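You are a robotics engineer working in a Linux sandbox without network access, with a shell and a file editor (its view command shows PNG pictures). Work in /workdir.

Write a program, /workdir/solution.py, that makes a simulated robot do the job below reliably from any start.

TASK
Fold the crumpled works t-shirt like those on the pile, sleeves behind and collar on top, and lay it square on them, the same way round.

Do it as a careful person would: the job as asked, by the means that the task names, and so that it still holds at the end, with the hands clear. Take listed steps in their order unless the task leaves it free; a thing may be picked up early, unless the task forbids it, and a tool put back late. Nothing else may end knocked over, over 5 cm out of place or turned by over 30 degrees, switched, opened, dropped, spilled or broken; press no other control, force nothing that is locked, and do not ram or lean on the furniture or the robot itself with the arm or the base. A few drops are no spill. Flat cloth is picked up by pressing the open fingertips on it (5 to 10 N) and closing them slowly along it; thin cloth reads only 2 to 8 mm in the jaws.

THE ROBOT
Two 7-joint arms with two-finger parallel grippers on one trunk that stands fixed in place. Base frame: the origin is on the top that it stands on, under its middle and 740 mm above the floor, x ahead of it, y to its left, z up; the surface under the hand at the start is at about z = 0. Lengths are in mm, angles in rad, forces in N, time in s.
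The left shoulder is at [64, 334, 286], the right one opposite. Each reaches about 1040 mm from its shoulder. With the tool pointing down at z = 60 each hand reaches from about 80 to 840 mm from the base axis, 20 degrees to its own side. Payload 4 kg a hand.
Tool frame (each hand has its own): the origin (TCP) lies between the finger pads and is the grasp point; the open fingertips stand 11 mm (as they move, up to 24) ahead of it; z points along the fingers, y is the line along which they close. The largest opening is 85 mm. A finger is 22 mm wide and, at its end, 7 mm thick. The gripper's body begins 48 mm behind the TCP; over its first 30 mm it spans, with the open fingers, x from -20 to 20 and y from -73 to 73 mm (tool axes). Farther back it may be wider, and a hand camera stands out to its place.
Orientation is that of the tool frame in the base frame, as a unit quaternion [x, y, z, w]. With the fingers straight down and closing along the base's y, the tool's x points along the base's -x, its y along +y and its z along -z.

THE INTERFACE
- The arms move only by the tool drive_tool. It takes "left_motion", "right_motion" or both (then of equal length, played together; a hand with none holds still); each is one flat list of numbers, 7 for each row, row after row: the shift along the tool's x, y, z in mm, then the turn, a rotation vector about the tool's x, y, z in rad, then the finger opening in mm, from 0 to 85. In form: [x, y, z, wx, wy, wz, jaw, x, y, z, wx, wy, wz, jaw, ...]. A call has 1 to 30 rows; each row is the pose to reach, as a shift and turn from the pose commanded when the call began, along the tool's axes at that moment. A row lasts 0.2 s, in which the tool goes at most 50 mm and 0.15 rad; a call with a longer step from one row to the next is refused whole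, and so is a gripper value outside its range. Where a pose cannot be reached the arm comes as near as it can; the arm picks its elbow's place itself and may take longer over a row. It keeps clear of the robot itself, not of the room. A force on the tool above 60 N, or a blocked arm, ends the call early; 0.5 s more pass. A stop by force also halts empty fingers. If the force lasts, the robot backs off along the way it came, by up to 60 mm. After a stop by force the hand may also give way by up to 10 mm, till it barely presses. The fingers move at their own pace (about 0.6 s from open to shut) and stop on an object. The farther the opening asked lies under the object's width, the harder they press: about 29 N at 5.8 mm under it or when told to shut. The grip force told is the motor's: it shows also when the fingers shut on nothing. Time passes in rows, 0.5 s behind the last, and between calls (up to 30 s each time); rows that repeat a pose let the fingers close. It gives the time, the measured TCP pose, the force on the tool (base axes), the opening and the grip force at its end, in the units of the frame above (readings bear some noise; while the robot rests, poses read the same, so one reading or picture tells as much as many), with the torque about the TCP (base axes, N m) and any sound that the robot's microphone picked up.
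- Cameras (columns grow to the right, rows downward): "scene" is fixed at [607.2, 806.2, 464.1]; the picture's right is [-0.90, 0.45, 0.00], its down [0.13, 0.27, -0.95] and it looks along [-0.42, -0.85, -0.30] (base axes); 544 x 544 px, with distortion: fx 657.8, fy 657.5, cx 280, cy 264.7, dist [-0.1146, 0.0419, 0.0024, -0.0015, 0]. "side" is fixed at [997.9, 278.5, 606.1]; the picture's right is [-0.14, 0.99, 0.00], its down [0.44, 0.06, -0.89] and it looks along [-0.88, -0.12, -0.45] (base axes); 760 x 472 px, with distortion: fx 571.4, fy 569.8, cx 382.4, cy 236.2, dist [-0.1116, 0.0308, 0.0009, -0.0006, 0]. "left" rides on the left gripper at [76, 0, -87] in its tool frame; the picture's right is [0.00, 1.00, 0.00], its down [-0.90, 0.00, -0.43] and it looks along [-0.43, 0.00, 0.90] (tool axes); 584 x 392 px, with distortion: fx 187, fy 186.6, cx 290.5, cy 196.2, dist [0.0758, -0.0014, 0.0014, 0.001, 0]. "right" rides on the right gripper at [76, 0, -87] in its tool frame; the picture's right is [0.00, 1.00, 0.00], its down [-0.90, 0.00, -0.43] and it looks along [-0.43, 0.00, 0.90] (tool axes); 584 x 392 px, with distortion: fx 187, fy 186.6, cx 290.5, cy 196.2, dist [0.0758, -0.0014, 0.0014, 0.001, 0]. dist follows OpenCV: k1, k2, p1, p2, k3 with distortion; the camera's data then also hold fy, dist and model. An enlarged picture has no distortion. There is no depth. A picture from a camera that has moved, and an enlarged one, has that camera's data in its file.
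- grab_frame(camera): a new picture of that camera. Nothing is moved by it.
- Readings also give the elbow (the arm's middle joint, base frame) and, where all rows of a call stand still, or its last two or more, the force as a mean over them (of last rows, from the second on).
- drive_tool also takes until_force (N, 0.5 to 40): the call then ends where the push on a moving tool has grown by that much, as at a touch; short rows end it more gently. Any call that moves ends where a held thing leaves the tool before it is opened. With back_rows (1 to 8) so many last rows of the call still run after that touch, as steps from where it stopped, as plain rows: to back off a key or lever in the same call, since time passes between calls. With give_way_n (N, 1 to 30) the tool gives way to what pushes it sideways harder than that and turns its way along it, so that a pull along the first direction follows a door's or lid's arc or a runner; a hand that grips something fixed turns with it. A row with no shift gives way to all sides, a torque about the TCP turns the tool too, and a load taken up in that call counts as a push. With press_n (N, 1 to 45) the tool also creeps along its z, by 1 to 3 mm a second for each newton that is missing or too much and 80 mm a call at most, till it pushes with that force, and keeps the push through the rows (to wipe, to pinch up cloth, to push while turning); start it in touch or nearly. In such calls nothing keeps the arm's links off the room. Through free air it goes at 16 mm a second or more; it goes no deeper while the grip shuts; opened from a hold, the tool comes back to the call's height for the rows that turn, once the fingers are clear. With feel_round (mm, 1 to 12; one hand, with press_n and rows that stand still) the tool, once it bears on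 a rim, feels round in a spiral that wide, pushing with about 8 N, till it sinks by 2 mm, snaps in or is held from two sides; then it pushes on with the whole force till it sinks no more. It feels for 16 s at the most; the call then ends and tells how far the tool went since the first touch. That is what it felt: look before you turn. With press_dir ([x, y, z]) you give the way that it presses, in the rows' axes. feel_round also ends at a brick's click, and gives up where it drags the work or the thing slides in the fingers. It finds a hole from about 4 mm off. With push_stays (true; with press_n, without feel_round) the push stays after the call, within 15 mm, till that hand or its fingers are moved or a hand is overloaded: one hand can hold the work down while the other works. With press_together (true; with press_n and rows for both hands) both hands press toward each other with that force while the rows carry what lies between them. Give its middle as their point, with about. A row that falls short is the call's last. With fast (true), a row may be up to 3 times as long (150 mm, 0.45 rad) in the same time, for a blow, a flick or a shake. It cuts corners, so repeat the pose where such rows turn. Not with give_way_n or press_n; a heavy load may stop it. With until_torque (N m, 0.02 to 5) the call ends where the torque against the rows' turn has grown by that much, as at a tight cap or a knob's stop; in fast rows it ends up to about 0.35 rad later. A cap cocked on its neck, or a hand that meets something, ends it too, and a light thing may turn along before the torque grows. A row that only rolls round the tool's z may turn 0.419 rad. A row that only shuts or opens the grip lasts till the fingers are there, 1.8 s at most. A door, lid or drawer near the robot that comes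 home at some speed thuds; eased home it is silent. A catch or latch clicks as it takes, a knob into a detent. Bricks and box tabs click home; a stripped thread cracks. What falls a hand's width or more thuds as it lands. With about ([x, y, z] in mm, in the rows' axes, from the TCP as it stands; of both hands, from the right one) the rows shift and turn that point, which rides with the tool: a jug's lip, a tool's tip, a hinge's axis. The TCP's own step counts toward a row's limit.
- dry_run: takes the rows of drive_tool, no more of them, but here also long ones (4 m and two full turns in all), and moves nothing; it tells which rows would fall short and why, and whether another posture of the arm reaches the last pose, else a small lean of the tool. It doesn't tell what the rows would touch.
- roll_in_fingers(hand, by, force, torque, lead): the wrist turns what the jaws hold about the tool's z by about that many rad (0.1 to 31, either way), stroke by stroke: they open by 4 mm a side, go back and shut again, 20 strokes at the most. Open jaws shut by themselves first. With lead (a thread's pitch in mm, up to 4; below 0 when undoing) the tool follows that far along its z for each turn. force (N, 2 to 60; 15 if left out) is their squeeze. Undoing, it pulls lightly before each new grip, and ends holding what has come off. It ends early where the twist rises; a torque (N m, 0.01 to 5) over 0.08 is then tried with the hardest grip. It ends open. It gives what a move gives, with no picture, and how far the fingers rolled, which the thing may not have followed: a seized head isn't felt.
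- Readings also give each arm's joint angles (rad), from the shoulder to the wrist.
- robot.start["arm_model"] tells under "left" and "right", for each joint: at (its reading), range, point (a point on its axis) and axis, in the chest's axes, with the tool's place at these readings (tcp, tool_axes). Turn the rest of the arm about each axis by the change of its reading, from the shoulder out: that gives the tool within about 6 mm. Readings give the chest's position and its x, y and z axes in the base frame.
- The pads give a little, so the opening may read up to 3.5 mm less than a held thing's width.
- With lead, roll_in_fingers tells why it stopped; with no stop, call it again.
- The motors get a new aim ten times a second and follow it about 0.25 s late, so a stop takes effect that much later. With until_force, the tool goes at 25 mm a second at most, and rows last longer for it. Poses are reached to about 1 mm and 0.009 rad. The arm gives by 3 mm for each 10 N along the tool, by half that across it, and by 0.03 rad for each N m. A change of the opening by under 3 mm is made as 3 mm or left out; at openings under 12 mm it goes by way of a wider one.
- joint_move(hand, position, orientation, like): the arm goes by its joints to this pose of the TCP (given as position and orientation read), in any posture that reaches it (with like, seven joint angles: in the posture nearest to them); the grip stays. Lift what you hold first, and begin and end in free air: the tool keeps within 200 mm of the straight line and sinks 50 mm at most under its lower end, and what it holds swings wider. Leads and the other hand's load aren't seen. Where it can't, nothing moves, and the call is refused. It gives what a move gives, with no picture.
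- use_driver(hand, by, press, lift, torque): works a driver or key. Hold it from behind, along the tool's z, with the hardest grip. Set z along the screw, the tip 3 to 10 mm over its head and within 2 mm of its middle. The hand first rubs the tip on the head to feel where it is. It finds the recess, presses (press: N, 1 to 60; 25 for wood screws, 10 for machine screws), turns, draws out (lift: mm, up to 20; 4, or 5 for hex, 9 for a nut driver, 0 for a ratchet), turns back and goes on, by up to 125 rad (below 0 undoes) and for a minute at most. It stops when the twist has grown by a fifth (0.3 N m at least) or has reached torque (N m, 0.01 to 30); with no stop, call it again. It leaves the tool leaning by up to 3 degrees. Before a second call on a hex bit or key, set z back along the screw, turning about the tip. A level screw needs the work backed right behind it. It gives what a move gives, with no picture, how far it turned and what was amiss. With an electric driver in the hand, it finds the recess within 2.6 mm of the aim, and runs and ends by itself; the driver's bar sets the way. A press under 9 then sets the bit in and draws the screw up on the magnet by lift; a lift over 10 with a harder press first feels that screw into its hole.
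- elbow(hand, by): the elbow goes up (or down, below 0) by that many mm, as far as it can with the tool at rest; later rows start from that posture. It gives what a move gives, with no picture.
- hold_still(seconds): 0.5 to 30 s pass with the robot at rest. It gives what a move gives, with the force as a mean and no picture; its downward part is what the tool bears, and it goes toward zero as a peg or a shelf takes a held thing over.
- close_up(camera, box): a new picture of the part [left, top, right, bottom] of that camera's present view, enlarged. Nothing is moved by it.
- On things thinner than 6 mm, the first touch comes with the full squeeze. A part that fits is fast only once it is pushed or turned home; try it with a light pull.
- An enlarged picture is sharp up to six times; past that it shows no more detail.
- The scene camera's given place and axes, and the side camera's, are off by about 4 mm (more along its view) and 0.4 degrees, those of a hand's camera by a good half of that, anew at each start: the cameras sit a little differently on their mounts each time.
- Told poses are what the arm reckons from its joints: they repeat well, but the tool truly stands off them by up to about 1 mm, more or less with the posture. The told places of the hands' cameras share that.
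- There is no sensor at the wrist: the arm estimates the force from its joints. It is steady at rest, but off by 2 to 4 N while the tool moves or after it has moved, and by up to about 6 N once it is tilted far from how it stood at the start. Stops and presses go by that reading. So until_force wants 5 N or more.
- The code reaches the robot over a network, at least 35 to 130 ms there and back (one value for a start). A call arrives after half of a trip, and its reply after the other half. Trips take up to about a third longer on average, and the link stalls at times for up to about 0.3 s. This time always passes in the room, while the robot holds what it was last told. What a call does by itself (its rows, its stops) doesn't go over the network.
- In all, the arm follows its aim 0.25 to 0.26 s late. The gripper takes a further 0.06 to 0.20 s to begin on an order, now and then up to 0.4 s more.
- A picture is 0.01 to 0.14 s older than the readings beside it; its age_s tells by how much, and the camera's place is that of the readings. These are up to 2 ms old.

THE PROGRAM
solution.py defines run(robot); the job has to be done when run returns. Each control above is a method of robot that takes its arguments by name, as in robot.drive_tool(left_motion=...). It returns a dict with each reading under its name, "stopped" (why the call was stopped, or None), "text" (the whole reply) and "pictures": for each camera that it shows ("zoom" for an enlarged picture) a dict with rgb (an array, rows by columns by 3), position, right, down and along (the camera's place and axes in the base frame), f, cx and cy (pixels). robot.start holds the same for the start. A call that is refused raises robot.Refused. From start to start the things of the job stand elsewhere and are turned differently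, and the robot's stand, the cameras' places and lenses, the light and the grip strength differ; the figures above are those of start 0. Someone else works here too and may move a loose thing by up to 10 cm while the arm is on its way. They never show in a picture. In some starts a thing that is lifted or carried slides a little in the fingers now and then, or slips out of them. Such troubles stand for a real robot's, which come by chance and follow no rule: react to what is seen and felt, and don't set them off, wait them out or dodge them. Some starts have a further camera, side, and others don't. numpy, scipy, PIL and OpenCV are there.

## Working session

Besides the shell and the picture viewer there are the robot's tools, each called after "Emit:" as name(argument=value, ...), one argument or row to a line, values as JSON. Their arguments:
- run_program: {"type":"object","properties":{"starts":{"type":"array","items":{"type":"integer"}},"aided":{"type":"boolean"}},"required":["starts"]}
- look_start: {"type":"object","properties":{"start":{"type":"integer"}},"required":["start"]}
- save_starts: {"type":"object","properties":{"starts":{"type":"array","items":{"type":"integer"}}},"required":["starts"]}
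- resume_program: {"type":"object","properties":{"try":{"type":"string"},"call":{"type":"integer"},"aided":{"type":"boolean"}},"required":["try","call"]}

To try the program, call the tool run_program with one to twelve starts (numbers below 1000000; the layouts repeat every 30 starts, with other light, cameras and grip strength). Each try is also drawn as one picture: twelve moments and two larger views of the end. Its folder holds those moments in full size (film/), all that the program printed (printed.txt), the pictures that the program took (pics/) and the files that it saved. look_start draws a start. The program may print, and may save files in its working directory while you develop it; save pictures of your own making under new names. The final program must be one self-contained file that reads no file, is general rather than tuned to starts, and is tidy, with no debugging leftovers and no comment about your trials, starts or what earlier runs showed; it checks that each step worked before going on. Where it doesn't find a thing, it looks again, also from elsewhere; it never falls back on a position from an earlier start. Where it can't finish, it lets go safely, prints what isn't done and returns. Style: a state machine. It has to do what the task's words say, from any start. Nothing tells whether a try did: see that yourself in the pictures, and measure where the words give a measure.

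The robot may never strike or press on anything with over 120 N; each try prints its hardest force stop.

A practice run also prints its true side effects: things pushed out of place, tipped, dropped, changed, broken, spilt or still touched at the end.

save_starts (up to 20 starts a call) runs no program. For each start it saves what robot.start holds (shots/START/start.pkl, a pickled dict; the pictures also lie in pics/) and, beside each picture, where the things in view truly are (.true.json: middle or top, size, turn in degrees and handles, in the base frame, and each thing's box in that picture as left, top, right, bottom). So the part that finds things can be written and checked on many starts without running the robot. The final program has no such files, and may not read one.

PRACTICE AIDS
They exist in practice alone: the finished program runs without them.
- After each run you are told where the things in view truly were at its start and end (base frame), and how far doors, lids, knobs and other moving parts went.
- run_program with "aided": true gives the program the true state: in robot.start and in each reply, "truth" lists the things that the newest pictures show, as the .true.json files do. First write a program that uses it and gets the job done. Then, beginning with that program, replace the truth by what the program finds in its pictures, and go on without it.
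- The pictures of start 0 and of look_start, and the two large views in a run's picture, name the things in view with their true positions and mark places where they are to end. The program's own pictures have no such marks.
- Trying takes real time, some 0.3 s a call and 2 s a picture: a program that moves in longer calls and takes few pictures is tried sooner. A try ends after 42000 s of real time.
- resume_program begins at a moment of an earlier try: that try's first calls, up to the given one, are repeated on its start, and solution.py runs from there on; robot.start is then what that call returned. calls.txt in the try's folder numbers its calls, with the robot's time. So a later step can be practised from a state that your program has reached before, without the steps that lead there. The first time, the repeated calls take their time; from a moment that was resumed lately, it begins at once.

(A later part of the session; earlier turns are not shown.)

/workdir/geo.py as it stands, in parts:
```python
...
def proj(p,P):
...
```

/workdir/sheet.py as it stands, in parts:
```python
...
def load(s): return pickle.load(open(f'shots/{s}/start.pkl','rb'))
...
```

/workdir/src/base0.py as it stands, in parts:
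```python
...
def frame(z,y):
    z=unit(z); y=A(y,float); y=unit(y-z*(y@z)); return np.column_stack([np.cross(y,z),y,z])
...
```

View /workdir/v/a.png

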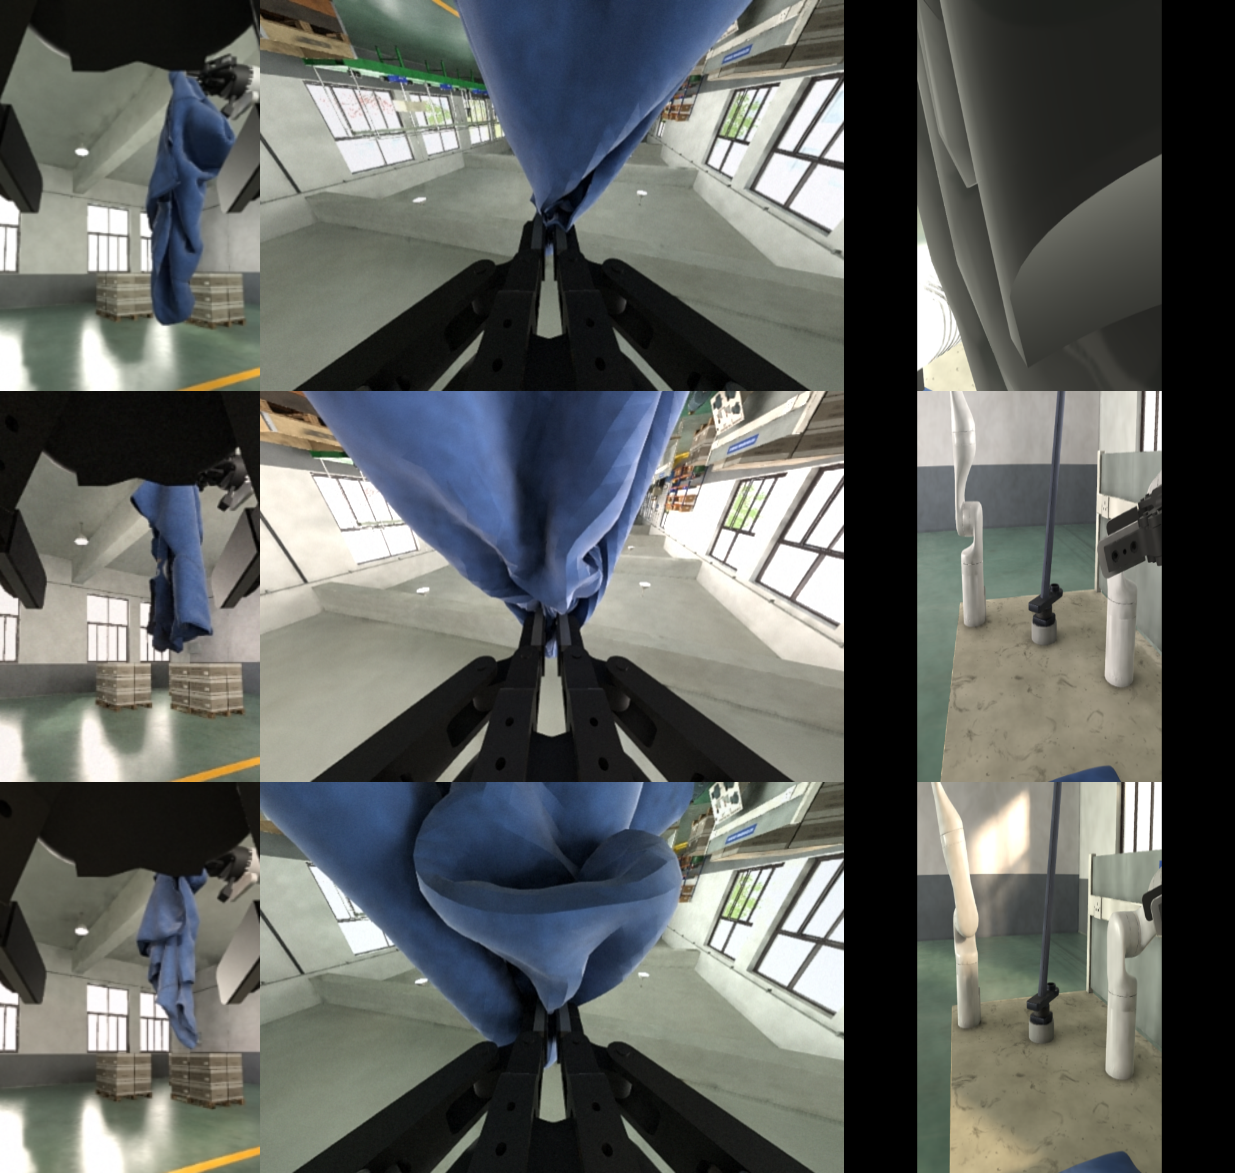

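```bash
cd /workdir
mkdir -p sim; cat > sim/jit.py <<'E'
"""Tiny Python-subset -> x86-64 compiler. Floats are 4-lane vectors (scalars are broadcast).
arg kinds: F (float32 n x 4), S (float32 scalars), I (int32), i (int)."""
import ast,inspect,textwrap,struct,mmap,ctypes,numpy as np
G=[0,1,2,6,8,9,10,11]; RSP=4; RBX=3
class C:
    def __init__(s,src):
        s.b=bytearray(); s.var={}; s.top=0; s.pool=np.zeros((256,4),'f4'); s.np=0; s.cs={}; s.lab=[]; s.fix=[]; s.loops=[]
        fn=ast.parse(textwrap.dedent(src)).body[0]; s.kinds=[a.annotation.id if isinstance(a.annotation,ast.Name) else a.annotation.value for a in fn.args.args]
        s.e(0x53,0x48,0x81,0xEC); s.b+=struct.pack('<i',8192)
        s.e(0x48,0xBB); s.b+=struct.pack('<Q',s.pool.ctypes.data)
        for k,a in enumerate(fn.args.args):
            s.gm(0x8B,0,7,8*k); s.gm(0x89,0,RSP,s.slot(a.arg,s.kinds[k]))
        s.end=s.L()
        for st in fn.body: s.st(st)
        s.at(s.end); s.e(0x48,0x81,0xC4); s.b+=struct.pack('<i',8192); s.e(0x5B,0xC3)
        for p,l in s.fix: s.b[p:p+4]=struct.pack('<i',s.lab[l]-p-4)
        s.m=mmap.mmap(-1,len(s.b),prot=7); s.m.write(s.b)
        s.f=ctypes.CFUNCTYPE(ctypes.c_int64,ctypes.c_void_p)(ctypes.addressof(ctypes.c_char.from_buffer(s.m)))
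    def __call__(s,*a):
        assert len(a)==len(s.kinds)
        for x,k in zip(a,s.kinds):
            if k!='i': assert x.flags.c_contiguous and x.dtype==('i4' if k=='I' else 'f4'),(k,x.dtype)
        t=np.array([x if k=='i' else x.ctypes.data for x,k in zip(a,s.kinds)],'i8'); return s.f(t.ctypes.data)
    def e(s,*x): s.b+=bytes(x)
    def L(s): s.lab.append(None); return len(s.lab)-1
    def at(s,l): s.lab[l]=len(s.b)
    def j(s,cc,l): s.e(*((0xE9,) if cc is None else (0x0F,0x80+cc))); s.fix.append((len(s.b),l)); s.b+=bytes(4)
    def slot(s,n,t):
        if n not in s.var: s.var[n]=(s.top,t); s.top+=16
        assert s.var[n][1]==t,n
        return s.var[n][0]
    def mem(s,r,b,d):
        s.e(0x80|(r&7)<<3|(b&7))
        if b&7==4: s.e(0x24)
        s.b+=struct.pack('<i',d)
    def gm(s,op,r,b,d,w=1): s.e(0x40|w<<3|(r>>3)<<2|b>>3,*(op if isinstance(op,tuple) else(op,))); s.mem(r,b,d)
    def gr(s,op,r,b): s.e(0x48|(r>>3)<<2|b>>3,*(op if isinstance(op,tuple) else(op,)),0xC0|(r&7)<<3|b&7)
    def vx(s,op,r,v,rm,pp=0,mm=1,w=0,imm=None):
        b=rm[0] if isinstance(rm,tuple) else rm
        s.e(0xC4,(~r>>3&1)<<7|64|(~b>>3&1)<<5|mm,w<<7|(~v&15)<<3|pp,op)
        if isinstance(rm,tuple): s.mem(r,*rm)
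        else: s.e(0xC0|(r&7)<<3|b&7)
        if imm is not None: s.e(imm)
    def const(s,v):
        if v not in s.cs:
            s.cs[v]=s.np
            if v=='abs': s.pool.view('u4')[s.np]=0x7fffffff
            else: s.pool[s.np]=v
            s.np+=1
        return (RBX,16*s.cs[v])
    def ty(s,n):
        if isinstance(n,ast.Constant): return 'i' if isinstance(n.value,int) else 'f'
        if isinstance(n,ast.Name): return s.var[n.id][1]
        if isinstance(n,ast.Subscript): return 'i' if s.var[n.value.id][1]=='I' else 'f'
        if isinstance(n,ast.BinOp): return 'f' if 'f' in(s.ty(n.left),s.ty(n.right)) else 'i'
        if isinstance(n,ast.UnaryOp): return s.ty(n.operand)
        return 'i' if n.func.id in('int','anygt') else 'f'
    def addr(s,n,g):
        o,k=s.var[n.value.id]; ix=n.slice; d=0; sz=16 if k=='F' else 4
        if isinstance(ix,ast.Constant): s.gm(0x8B,G[g],RSP,o); return (G[g],ix.value*sz),k
        if isinstance(ix,ast.BinOp) and isinstance(ix.op,ast.Add) and isinstance(ix.right,ast.Constant): d=ix.right.value*sz; ix=ix.left
        s.ie(ix,g,15); s.gr(0xC1,4,G[g]); s.e(4 if k=='F' else 2); s.gm(0x03,G[g],RSP,o); return (G[g],d),k
    def ie(s,n,g,x=0):
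        r=G[g]; assert s.ty(n)=='i',ast.unparse(n)
        if isinstance(n,ast.Constant): s.gr(0xC7,0,r); s.b+=struct.pack('<i',n.value)
        elif isinstance(n,ast.Name): s.gm(0x8B,r,RSP,s.var[n.id][0])
        elif isinstance(n,ast.Subscript): a,_=s.addr(n,g); s.gm(0x63,r,*a)
        elif isinstance(n,ast.UnaryOp): s.ie(n.operand,g,x); s.gr(0xF7,3,r)
        elif isinstance(n,ast.BinOp):
            s.ie(n.left,g,x); t=type(n.op)
            if t in(ast.LShift,ast.RShift): s.gr(0xC1,4 if t is ast.LShift else 7,r); s.e(n.right.value); return
            s.ie(n.right,g+1,x); s.gr({ast.Add:3,ast.Sub:0x2B,ast.Mult:(0x0F,0xAF),ast.BitAnd:0x23,ast.BitOr:0x0B}[t],r,G[g+1])
        elif n.func.id=='int': s.fe(n.args[0],x,g); s.vx(0x2C,r,0,x,pp=2,w=1)
        else: s.fe(n.args[0],x,g); s.fe(n.args[1],x+1,g); s.vx(0xC2,x,x+1,x,imm=1); s.vx(0x50,r,0,x)
    def op(s,n,x,g):
        if isinstance(n,ast.Constant): return s.const(float(n.value))
        if isinstance(n,ast.Name) and s.ty(n)=='f': return (RSP,s.var[n.id][0])
        s.fe(n,x,g); return x
    def fe(s,n,x,g):
        if isinstance(n,ast.Constant) or(isinstance(n,ast.Name) and s.ty(n)=='f'): s.vx(0x10,x,0,s.op(n,x,g))
        elif s.ty(n)=='i': s.ie(n,g,x); s.vx(0x57,x,x,x); s.vx(0x2A,x,x,G[g],pp=2,w=1); s.vx(0xC6,x,x,x,imm=0)
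        elif isinstance(n,ast.Subscript):
            a,k=s.addr(n,g)
            if k=='F': s.vx(0x10,x,0,a)
            else: s.vx(0x18,x,0,a,pp=1,mm=2)
        elif isinstance(n,ast.UnaryOp): s.fe(n.operand,x,g); s.vx(0x59,x,x,s.const(-1.))
        elif isinstance(n,ast.BinOp): s.fe(n.left,x,g); s.vx({ast.Add:0x58,ast.Sub:0x5C,ast.Mult:0x59,ast.Div:0x5E}[type(n.op)],x,x,s.op(n.right,x+1,g))
        else:
            f=n.func.id; a=n.args; s.fe(a[0],x,g)
            if f=='sqrt': s.vx(0x51,x,0,x)
            elif f=='abs': s.vx(0x54,x,x,s.const('abs'))
            elif f in('min','max'): s.vx(0x5D if f=='min' else 0x5F,x,x,s.op(a[1],x+1,g))
            elif f=='lane': s.vx(0xC6,x,x,x,imm=a[1].value*0x55)
            elif f=='dot':
                s.vx(0x59,x,x,s.op(a[1],x+1,g)); s.vx(0xC6,x+1,x,x,imm=0xB1); s.vx(0x58,x,x,x+1); s.vx(0xC6,x+1,x,x,imm=0x4E); s.vx(0x58,x,x,x+1)
            elif f=='cross':
                s.fe(a[1],x+1,g); s.vx(0xC6,x+2,x+1,x+1,imm=0xC9); s.vx(0x59,x+2,x+2,x); s.vx(0xC6,x,x,x,imm=0xC9); s.vx(0x59,x,x,x+1); s.vx(0x5C,x,x+2,x); s.vx(0xC6,x,x,x,imm=0xC9)
            elif f=='vec':
                for k in(1,2,3): s.fe(a[k],x+1,g); s.vx(0x0C,x,x,x+1,pp=1,mm=3,imm=1<<k)
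            else: raise Exception(f)
    def cond(s,n,l,when):
        if isinstance(n,ast.BoolOp):
            if isinstance(n.op,ast.Or)==when:
                for v in n.values: s.cond(v,l,when)
            else:
                k=s.L()
                for v in n.values[:-1]: s.cond(v,k,not when)
                s.cond(n.values[-1],l,when); s.at(k)
            return
        a,b,t=n.left,n.comparators[0],type(n.ops[0])
        if s.ty(a)==s.ty(b)=='i': s.ie(a,0); s.ie(b,1); s.gr(0x3B,G[0],G[1]); cc={ast.Lt:12,ast.GtE:13,ast.LtE:14,ast.Gt:15,ast.Eq:4,ast.NotEq:5}[t]
        else: s.fe(a,0,0); s.vx(0x2E,0,0,s.op(b,1,0)); cc={ast.Lt:2,ast.GtE:3,ast.LtE:6,ast.Gt:7,ast.Eq:4,ast.NotEq:5}[t]
        s.j(cc if when else cc^1,l)
    def put(s,t,v):
        if isinstance(t,ast.Name):
            k=s.var[t.id][1] if t.id in s.var else s.ty(v)
            if k=='i': s.ie(v,0); s.gm(0x89,0,RSP,s.slot(t.id,'i'))
            else: s.fe(v,0,0); s.vx(0x11,0,0,(RSP,s.slot(t.id,'f')))
        elif s.var[t.value.id][1]=='I': s.ie(v,0); a,_=s.addr(t,1); s.gm(0x89,0,*a,w=0)
        else: s.fe(v,0,0); a,k=s.addr(t,0); s.vx(0x11,0,0,a,pp=0 if k=='F' else 2)
    def st(s,n):
        if isinstance(n,ast.Assign): s.put(n.targets[0],n.value)
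        elif isinstance(n,ast.AugAssign): s.put(n.target,ast.BinOp(n.target,n.op,n.value))
        elif isinstance(n,ast.If):
            a,b=s.L(),s.L(); s.cond(n.test,a,False)
            for t in n.body: s.st(t)
            if n.orelse: s.j(None,b)
            s.at(a)
            for t in n.orelse: s.st(t)
            s.at(b)
        elif isinstance(n,ast.For):
            r=n.iter.args; s.put(n.target,r[0] if len(r)>1 else ast.Constant(0)); a,c,b=s.L(),s.L(),s.L(); s.at(a)
            s.cond(ast.Compare(n.target,[ast.Lt()],[r[-1]]),b,False); s.loops.append((c,b))
            for t in n.body: s.st(t)
            s.loops.pop(); s.at(c); s.put(n.target,ast.BinOp(n.target,ast.Add(),ast.Constant(1))); s.j(None,a); s.at(b)
        elif isinstance(n,ast.Continue): s.j(None,s.loops[-1][0])
        elif isinstance(n,ast.Break): s.j(None,s.loops[-1][1])
        elif isinstance(n,ast.Return): s.ie(n.value,0); s.j(None,s.end)
        else: raise Exception(ast.dump(n))
E
cat > sim/cloth.py <<'E'
import numpy as np, textwrap, cv2
from scipy.spatial import Delaunay
from jit import C
def ind(t,n): return textwrap.indent(textwrap.dedent(t),' '*n)
VT='''
p=x[i0]; A=x[i1]; e1=x[i2]-A; e2=x[i3]-A; q=p-A
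a=dot(e1,e1); b=dot(e1,e2); c=dot(e2,e2); d=dot(e1,q); e=dot(e2,q); den=1./(a*c-b*b+1e-3)
u=(c*d-b*e)*den; w=(a*e-b*d)*den
u=max(u,0.); w=max(w,0.); den=1./max(u+w,1.); u=u*den; w=w*den
D=q-u*e1-w*e2; d2=dot(D,D); W=vec(1.,u+w-1.,-u,-w)
'''
EE='''
A=x[i0]; e1=x[i1]-A; p=x[i2]; e2=x[i3]-p; q=A-p
a=dot(e1,e1); b=dot(e1,e2); c=dot(e2,e2); d=dot(e1,q); e=dot(e2,q)
u=min(max((b*e-c*d)/(a*c-b*b+1e-2),0.),1.); w=min(max((b*u+e)/c,0.),1.); u=min(max((b*w-d)/a,0.),1.)
D=q+u*e1-w*e2; d2=dot(D,D); W=vec(1.-u,u,w-1.,-w)
'''
broad_ee=C('''
def f(x:F,lo:F,hi:F,key:S,keyh:S,E:I,n:i,out:I,cap:i,v:F,P:S):
    m=0; h=P[0]; T=P[1]
    for i in range(n):
        l=lo[i]; H=hi[i]; kh=keyh[i]; i0=E[2*i]; i1=E[2*i+1]
        for j in range(i+1,n):
            if key[j]>kh: break
            if (anygt(lo[j],H)|anygt(l,hi[j]))!=0: continue
            i2=E[2*j]; i3=E[2*j+1]
            if i0==i2 or i0==i3 or i1==i2 or i1==i3: continue
'''+ind(EE,12)+'''
            rv=lane(W,0)*v[i0]+lane(W,1)*v[i1]+lane(W,2)*v[i2]+lane(W,3)*v[i3]; r=h+T*sqrt(dot(rv,rv))
            if d2<r*r and m<cap:
                out[4*m]=i0; out[4*m+1]=i1; out[4*m+2]=i2; out[4*m+3]=i3; m+=1
    return m
''')
broad_vt=C('''
def f(x:F,lo:F,hi:F,first:I,last:I,Tr:I,n:i,xs:F,order:I,out:I,cap:i,v:F,P:S):
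    m=0; h=P[0]; T=P[1]
    for i in range(n):
        l=lo[i]; H=hi[i]; i1=Tr[3*i]; i2=Tr[3*i+1]; i3=Tr[3*i+2]
        for j in range(first[i],last[i]):
            if (anygt(xs[j],H)|anygt(l,xs[j]))!=0: continue
            i0=order[j]
            if i0==i1 or i0==i2 or i0==i3: continue
'''+ind(VT,12)+'''
            rv=lane(W,0)*v[i0]+lane(W,1)*v[i1]+lane(W,2)*v[i2]+lane(W,3)*v[i3]; r=h+T*sqrt(dot(rv,rv))
            if d2<r*r and m<cap:
                out[4*m]=i0; out[4*m+1]=i1; out[4*m+2]=i2; out[4*m+3]=i3; m+=1
    return m
''')
def narrow(K,L,n): return f'''
            for j in range({n}):
                i0={L}[4*j]; i1={L}[4*j+1]; i2={L}[4*j+2]; i3={L}[4*j+3]
'''+ind(K,16)+'''
                if d2<hm*hm and d2>1e-4 and nc<39000:
                    ww=vec(im[i0],im[i1],im[i2],im[i3])*W; s=dot(ww,W)
                    if s>0.1:
                        ci[4*nc]=i0; ci[4*nc+1]=i1; ci[4*nc+2]=i2; ci[4*nc+3]=i3
                        cd[3*nc]=D/sqrt(d2); cd[3*nc+1]=W; cd[3*nc+2]=ww/s; nc+=1
'''
FRIC='''
dp=p-x0[i]-ov; dp=dp-N*dot(dp,N); p=p+N*pen-dp*min(1.,mu*pen/(sqrt(dot(dp,dp))+1e-9))
'''
step=C('''
def f(x:F,x0:F,v:F,im:S,nv:i,nrm:F,E:I,rest:S,ne:i,Bi:I,Bk:F,nb:i,vt:I,nvt:i,ee:I,nee:i,ci:I,cd:F,P:S,nsub:i,box:F,nbox:i,cap:F,capi:I,ncap:i,re:F):
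    dt=P[0]; h=P[1]; mus=P[2]; al=P[3]; drag=P[4]; damp=P[5]; hm=h+P[6]; ed=P[7]; bd=P[8]; ac=P[9]; nc=0; Z=vec(0.,0.,1.,0.); g=Z*(-9810.*dt); idt=1./dt
    for k in range(nsub):
        if (k&3)==0:
            nc=0
'''+narrow(VT,'vt','nvt')+narrow(EE,'ee','nee')+'''
        if (k&1)==0:
          for j in range(nb):
            i0=Bi[4*j]; i1=Bi[4*j+1]; i2=Bi[4*j+2]; i3=Bi[4*j+3]; K=Bk[j]; k0=lane(K,0); k1=lane(K,1); k2=lane(K,2); k3=lane(K,3)
            D=(k0*x[i0]+k1*x[i1]+k2*x[i2]+k3*x[i3]+bd*(k0*v[i0]+k1*v[i1]+k2*v[i2]+k3*v[i3]))*(2.*dt)
            v[i0]-=D*k0*im[i0]; v[i1]-=D*k1*im[i1]; v[i2]-=D*k2*im[i2]; v[i3]-=D*k3*im[i3]
        for i in range(nv):
            p=x[i]; x0[i]=p; q=v[i]
            if im[i]>0.:
                N=nrm[i]; a=dot(q,N); q=q+g-(N*(a*abs(a)*drag)+q*damp)*dt
            x[i]=p+q*dt
        for j in range(ne):
            i0=E[2*j]; i1=E[2*j+1]; D=x[i0]-x[i1]; l=sqrt(dot(D,D))+1e-6; a=im[i0]; b=im[i1]; N=D/l; c=l-rest[j]; s=al
            if c<0.: s=ac
            D=N*((c+ed*s*dot(N,D-x0[i0]+x0[i1]))/((a+b)*(1.+ed*s)+s))
            x[i0]-=D*a; x[i1]+=D*b; re[i0]-=D; re[i1]+=D
        for j in range(nc):
            i0=ci[4*j]; i1=ci[4*j+1]; i2=ci[4*j+2]; i3=ci[4*j+3]; N=cd[3*j]; W=cd[3*j+1]
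            k0=lane(W,0); k1=lane(W,1); k2=lane(W,2); k3=lane(W,3)
            D=k0*x[i0]+k1*x[i1]+k2*x[i2]+k3*x[i3]; pen=h-dot(D,N)
            if pen>0.:
                dp=D-(k0*x0[i0]+k1*x0[i1]+k2*x0[i2]+k3*x0[i3]); a=dot(dp,N); pen=min(pen,max(-a,0.)+0.02); dp=dp-N*a
                D=N*pen-dp*min(1.,mus*pen/(sqrt(dot(dp,dp))+1e-9)); W=cd[3*j+2]
                x[i0]+=D*lane(W,0); x[i1]+=D*lane(W,1); x[i2]+=D*lane(W,2); x[i3]+=D*lane(W,3)
        for j in range(ncap):
            i=capi[2*j]; i1=capi[2*j+1]*4; p=x[i]; ov=cap[i1+2]*dt; A=cap[i1]+ov*k; e1=cap[i1+1]; mu=0.3
            D=p-A; D=D-e1*min(max(dot(D,e1)/(dot(e1,e1)+1e-6),0.),1.); l=sqrt(dot(D,D))+1e-6; pen=min(cap[i1+3]-l,0.5)
            if pen>0. and im[i]>0.:
                N=D/l
'''+ind(FRIC,16)+'''
                x[i]=p
        for j in range(nbox):
            A=box[5*j]; e1=box[5*j+1]; e2=cross(Z,e1); H=box[5*j+2]; mu=box[5*j+3]; ov=box[5*j+4]*dt; A=A+ov*k; top=lane(A+H,2)+h
            for i in range(nv):
                p=x[i]
                if lane(p,2)>top: continue
                q=p-A; q=vec(dot(q,e1),dot(q,e2),lane(q,2),0.); D=H-abs(q)+0.5*h; pen=min(min(lane(D,0),lane(D,1)),lane(D,2))
                if pen>0. and im[i]>0.:
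                    if pen==lane(D,2): N=Z*lane(q,2)
                    elif pen==lane(D,0): N=e1*lane(q,0)
                    else: N=e2*lane(q,1)
                    N=N/sqrt(dot(N,N)); pen=min(pen,1.)
'''+ind(FRIC,20)+'''
                    x[i]=p
        for i in range(nv):
            v[i]=(x[i]-x0[i])*idt
    return nc
''')
raster=C('''
def f(V:F,T:I,n:i,W:i,H:i,zb:S,tid:I,bc:F):
    for t in range(n):
        a=V[T[3*t]]; b=V[T[3*t+1]]; c=V[T[3*t+2]]; lo=min(min(a,b),c); hi=max(max(a,b),c)
        if lane(lo,2)<=0.: continue
        x0=int(max(lane(lo,0),0.)); x1=int(min(lane(hi,0)+1.,W*1.)); y0=int(max(lane(lo,1),0.)); y1=int(min(lane(hi,1)+1.,H*1.))
        X=vec(lane(a,0),lane(b,0),lane(c,0),0.); Y=vec(lane(a,1),lane(b,1),lane(c,1),0.); Zi=vec(lane(a,2),lane(b,2),lane(c,2),0.); O=vec(1.,1.,1.,0.)
        ar=dot(cross(X,Y),O)
        if abs(ar)<1e-4: continue
        for y in range(y0,y1):
            for x in range(x0,x1):
                w=cross(X-O*x,Y-O*y)/ar
                if anygt(-1e-5,w)!=0: continue
                z=dot(w,Zi); k=y*W+x
                if z>zb[k]:
                    zb[k]=z; tid[k]=t; bc[k]=w*Zi/z
    return 0
''')
def pad(a): return np.ascontiguousarray(np.c_[a,np.zeros(len(a))],'f4')
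GEO=dict(neck=(85,0),sh=(240,-50),tip=(400,-140),cuff=(335,-300),pit=(265,-265),hem=(265,-740),nf=85,nb=22)
def pattern(G,sp):
    def seg(a,b): a,b=np.array(a,float),np.array(b,float); n=max(1,round(np.linalg.norm(b-a)/sp)); return [a+(b-a)*i/n for i in range(n)]
    pts=[];key={};tris=[];panel=[]
    for side in(0,1):
        half=[]
        for a,b,seam in(('neck','sh',1),('sh','tip',1),('tip','cuff',0),('cuff','pit',1),('pit','hem',1)):
            half+=[(p,seam or i==0) for i,p in enumerate(seg(G[a],G[b]))]
        half.append((np.array(G['hem'],float),1)); M=np.array([-1,1])
        B=half+[(p,0) for p in seg(G['hem'],G['hem']*M)[1:]]+[(p*M,s) for p,s in half[::-1]]
        dp=G['nb'] if side else G['nf']; n=7 if side else 9
        B+=[(np.array([-G['neck'][0]*np.cos(t),-dp*np.sin(t)]),0) for t in np.linspace(0,np.pi,n+1)[1:-1]]
        poly=np.array([p for p,_ in B],'f4'); rs=np.random.RandomState(side)
        for r,y in enumerate(np.arange(G['hem'][1],0,sp*.866)):
            for x in np.arange(-20,21)*sp+(r+side)%2*sp/2:
                p=np.array([x,y])+rs.uniform(-.12,.12,2)*sp
                if cv2.pointPolygonTest(poly,tuple(p),True)>.55*sp: B.append((p,0))
        ids=[]
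        for p,s in B:
            k=(round(p[0],2),round(p[1],2),-1 if s else side)
            if k not in key: key[k]=len(pts); pts.append([p[0],p[1],0 if s else (1,-1)[side]])
            ids.append(key[k])
        P=np.array([p for p,_ in B]); ids=np.array(ids)
        for t in Delaunay(P).simplices:
            u,w=P[t[1]]-P[t[0]],P[t[2]]-P[t[0]]; ar=u[0]*w[1]-u[1]*w[0]
            if abs(ar)>20 and cv2.pointPolygonTest(poly,tuple(P[t].mean(0)),True)>1:
                if all(pts[i][2]==0 for i in ids[t]) and side: continue
                tris.append(ids[t if (ar>0)!=bool(side) else t[::-1]]); panel.append(side)
    return np.array(pts),np.array(tris,'i4'),np.array(panel)
class Cloth:
    def __init__(s,G=GEO,sp=27,bend=17.,h=2.6,mu=.6,seam=.1,stiff=150.,mass=.18):
        s.G=G; s.uv,s.T,s.panel=pattern(G,sp); s.n=n=len(s.uv); X=s.uv[:,:2]; ed={}
        for k,t in enumerate(s.T):
            for i in range(3): ed.setdefault(tuple(sorted((t[i],t[(i+1)%3]))),[]).append((t[(i+2)%3],k))
        s.E=np.array(list(ed),'i4'); s.rest=np.linalg.norm(X[s.E[:,0]]-X[s.E[:,1]],axis=1).astype('f4')
        cr=lambda a,b:a[...,0]*b[...,1]-a[...,1]*b[...,0]
        ar=abs(cr(X[s.T[:,1]]-X[s.T[:,0]],X[s.T[:,2]]-X[s.T[:,0]]))/2; s.area=ar.sum(); av=s.area/n; s.m=mass/n
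        cot=lambda a,b:a@b/abs(cr(a,b)); Bi=[];Bk=[]
        for (a,b),o in ed.items():
            if len(o)!=2: continue
            (c,t1),(d,t2)=o; e0=X[b]-X[a]; c1,c2,c3,c4=cot(e0,X[c]-X[a]),cot(e0,X[d]-X[a]),cot(-e0,X[c]-X[b]),cot(-e0,X[d]-X[b])
            k=bend**3*9810/av*3/(ar[t1]+ar[t2])/3*(seam if s.panel[t1]!=s.panel[t2] else 1)
            Bi.append([a,b,c,d]); Bk.append(np.array([c3+c4,c1+c2,-c1-c3,-c2-c4])*np.sqrt(k))
        s.Bi=np.array(Bi,'i4'); s.Bk=np.array(Bk,'f4'); s.dt=5e-4; s.h=h
        al=s.m/stiff/s.dt**2
        s.P=np.array([s.dt,h,mu,al,3e-3,.6,1.6,1.5,1e-3,al*6],'f4')
        s.x=pad(s.uv*[1,1,1.6]); s.v=np.zeros_like(s.x); s.x0=s.x.copy(); s.im=np.ones(n,'f4'); s.re=s.v.copy()
        s.vt=np.zeros(4*100000,'i4'); s.ee=np.zeros(4*200000,'i4'); s.ci=np.zeros(4*40000,'i4'); s.cd=np.zeros((3*40000,4),'f4')
        near=lambda p:int(np.argmin(np.linalg.norm(X-p,axis=1)+(s.uv[:,2]>0)*50)); M=np.array([-1,1])
        s.corners=[near(G['hem']*M),near(G['hem']),near(G['tip']*M),near(G['tip'])]; s.neck=near([0,-G['nb']]); s.k=0
    def normals(s):
        x=s.x[:,:3]; f=np.cross(x[s.T[:,1]]-x[s.T[:,0]],x[s.T[:,2]]-x[s.T[:,0]])
        N=np.stack([np.bincount(s.T.ravel(),np.repeat(f[:,k],3),s.n) for k in range(3)],1); return N/(np.linalg.norm(N,axis=1)[:,None]+1e-9)
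    def advance(s,box,caps,nsub=20):
        """box: rows of 5 vec4; caps: (A,B,vel,r) arrays"""
        x=s.x; T=nsub*s.dt; P=np.array([s.h+2.,T*1.2],'f4'); ax=int(np.argmax(x.var(0)))
        if s.k%3==0 or not hasattr(s,'nrm'): s.nrm=pad(s.normals())
        s.k+=1; dv=(s.v-s.v.mean(0))*np.float32(T); xl=x+np.minimum(dv,0); xh=x+np.maximum(dv,0); m=np.float32(P[0]/2)
        lo=np.minimum(xl[s.E[:,0]],xl[s.E[:,1]])-m; hi=np.maximum(xh[s.E[:,0]],xh[s.E[:,1]])+m; o=np.argsort(lo[:,ax]); lo=lo[o]; hi=hi[o]
        nee=broad_ee(x,lo,hi,lo[:,ax].copy(),hi[:,ax].copy(),s.E[o],len(o),s.ee,200000,s.v,P)
        m=np.float32(P[0]+np.percentile(np.abs(dv).max(1),95)); a,b,c=s.T.T
        lo=np.minimum(np.minimum(xl[a],xl[b]),xl[c])-m; hi=np.maximum(np.maximum(xh[a],xh[b]),xh[c])+m; o=np.argsort(x[:,ax]).astype('i4'); xs=x[o]; k=xs[:,ax].copy()
        nvt=broad_vt(x,lo,hi,np.searchsorted(k,lo[:,ax]).astype('i4'),np.searchsorted(k,hi[:,ax]).astype('i4'),s.T,len(s.T),xs,o,s.vt,100000,s.v,P)
        cap=np.zeros((4,4),'f4'); capi=np.zeros((0,2),'i4')
        if caps is not None:
            A,B,V,r=caps; ok=((np.minimum(A,B)-r[:,None]-15<x[:,:3].max(0))&(np.maximum(A,B)+r[:,None]+15>x[:,:3].min(0))).all(1)
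            if ok.any():
                A,B,V,r=[t[ok].astype('f4') for t in(A,B,V,r)]; e=B-A; D=x[:,None,:3]-A; t=np.clip(np.einsum('ijk,jk->ij',D,e)/((e*e).sum(1)+1e-6),0,1)
                D-=t[...,None]*e; capi=np.ascontiguousarray(np.argwhere(np.einsum('ijk,ijk->ij',D,D)<(r+12)**2),'i4')
                cap=np.ascontiguousarray(np.stack([pad(A),pad(e),pad(V),np.repeat(r[:,None],4,1)],1),'f4')
        s.re[:]=0
        s.nc=step(x,s.x0,s.v,s.im,s.n,s.nrm,s.E,s.rest,len(s.E),s.Bi,s.Bk,len(s.Bi),s.vt,nvt,s.ee,nee,s.ci,s.cd,s.P,nsub,box,len(box),cap,capi,len(capi),s.re)
        s.force=s.re[:,:3]*(s.m/s.dt**2/nsub/1000); s.stat=(nvt,nee,s.nc)
def mkbox(c,yaw,half,mu,vel=(0,0,0)): return np.array([[*c,0],[np.cos(yaw),np.sin(yaw),0,0],[*half,0],[mu]*4,[*vel,0]],'f4')
def render(V,T,W,H):
    zb=np.zeros(W*H,'f4'); tid=np.full(W*H,-1,'i4'); bc=np.zeros((W*H,4),'f4'); raster(pad(V),np.ascontiguousarray(T,'i4'),len(T),W,H,zb,tid,bc)
    return zb.reshape(H,W),tid.reshape(H,W),bc.reshape(H,W,4)[...,:3]
def quick(c,az=0,el=0,size=400,span=1100,ctr=None):
    x=c.x[:,:3]; f=np.array([np.cos(az)*np.cos(el),np.sin(az)*np.cos(el),np.sin(el)]); r=np.array([-np.sin(az),np.cos(az),0]); d=np.cross(r,f)
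    q=x-((x.min(0)+x.max(0))/2 if ctr is None else ctr); k=size/span
    zb,tid,bc=render(np.c_[q@r*k+size/2,q@d*k+size/2,5000+q@f],c.T,size,size)
    N=(c.normals()[c.T[tid]]*bc[...,None]).sum(-2); sh=.25+.75*np.abs(N@(f*.8+r*.4-d*.45)); col=np.array([[210,120,60],[150,150,60]])[c.panel[tid]]
    return np.where(tid[...,None]>=0,col*sh[...,None],225).clip(0,255).astype('u1')
if __name__=='__main__':
    import time
    c=Cloth(); print(c.n,len(c.T),len(c.E),c.area); box=np.array([mkbox((0,0,-50),0,(2000,2000,50),.4)]); c.x[:,2]+=5; ims=[]
    t=time.time(); i=c.corners[3]; c.im[i]=0
    for k in range(1200):
        c.v[i,:3]=[0,0,0] if k<50 else [-100,-100,300] if k<380 else [0,0,0] if k<600 else [0,0,-300] if k<890 else [0,0,0]
        if k==900: c.im[i]=1
        c.advance(box,None)
        if k%150==149 or k==40: print(k,c.stat,round(time.time()-t,1),c.x[c.corners,2].round(),c.force[i].round(2),np.abs(c.v).mean()); ims.append(quick(c,0,.3 if k>100 else 1.5))
    cv2.imwrite('../v/a.png',np.vstack([np.hstack(ims[:4]),np.hstack(ims[4:8])]))
E
cd sim; timeout 300 python3 cloth.py
```

```text
1335 2594 3931 830440.3010175998
40 (2326, 7188, 9170) 0.8 [1. 1. 2. 5.] [-0.01 -0.   -0.  ] 0.030315677
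149 (2021, 6274, 7689) 3.0 [  1.   1.   2. 305.] [-0.31  0.01 -0.59] 32.983204
299 (916, 2918, 2704) 5.6 [  1.  70.   1. 755.] [ 0.01  0.02 -1.68] 124.463684
449 (966, 3169, 2814) 7.6 [ 52. 294. 167. 995.] [-0.08 -0.05 -2.  ] 59.66508
599 (815, 2648, 2697) 9.4 [ 61. 303. 170. 995.] [-0.03 -0.03 -1.8 ] 22.30362
749 (1517, 5031, 4462) 11.4 [  1.  21.   1. 545.] [ 0.01 -0.02 -0.25] 44.86163
899 (2041, 6695, 6937) 14.4 [  1.  15.   1. 125.] [0.07 0.02 0.04] 8.439183
1049 (1793, 5823, 6399) 17.1 [ 1. 13.  1. 46.] [-0.  0.  0.] 2.4100668
1199 (1936, 6146, 6760) 20.0 [ 1. 12.  1. 46.] [-0.  0.  0.] 2.5563126
```

View /workdir/v/a.png

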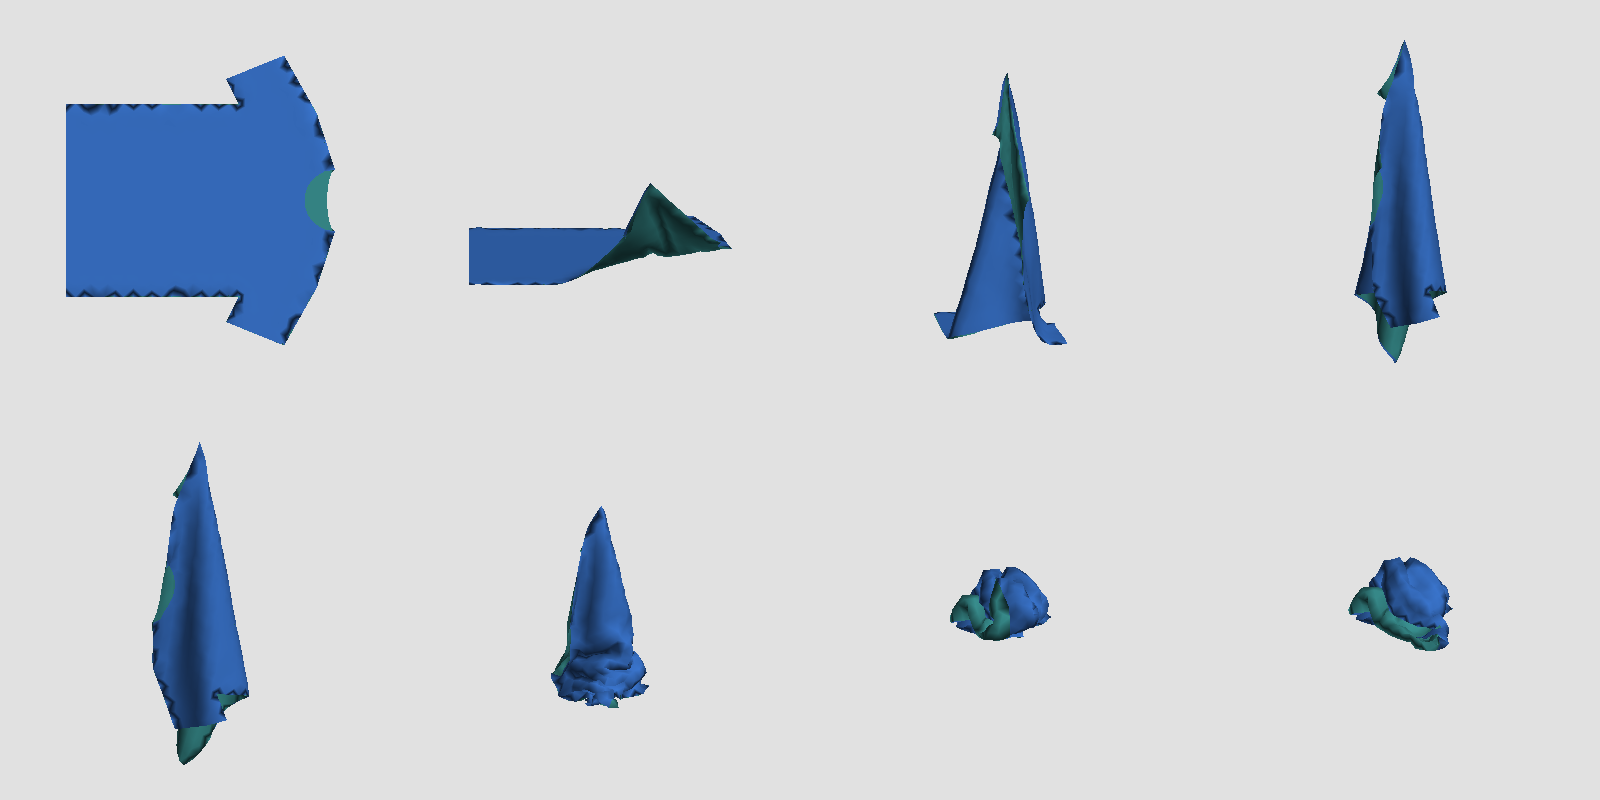

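```bash
cd /workdir; python3 - <<'E'
from sheet import *; from geo import *; from lay import frame
ims=[]
for s,c in((2,'scene'),(16,'side'),(29,'side')):
    p=load(s)['pictures'][c]; im=p['rgb'][...,::-1].copy(); o,a=frame(s); U=np.array([np.cos(a),np.sin(a),0]); V=np.array([-U[1],U[0],0]); o=np.r_[o,0]; Z=np.array([0,0,1.])
    def line(a,b,col):
        uv,ok=proj(p,np.linspace(a,b,40))
        for u in uv[ok]: cv2.circle(im,tuple(int(x) for x in u),1,col,-1)
    for z in(0,400,500): line(o-1125*U+523*V+z*Z,o+475*U+523*V+z*Z,(0,0,255))
    line([0,0,0],[0,0,120],(0,255,0)); line([0,0,120],[-200,0,800],(0,255,0)); line([-90,0,110],[90,0,110],(255,255,0))
    ims.append(cv2.resize(im,(int(im.shape[1]*472/im.shape[0]),472)))
cv2.imwrite('v/a.png',np.hstack(ims))
E
```

```text
(no output)
```

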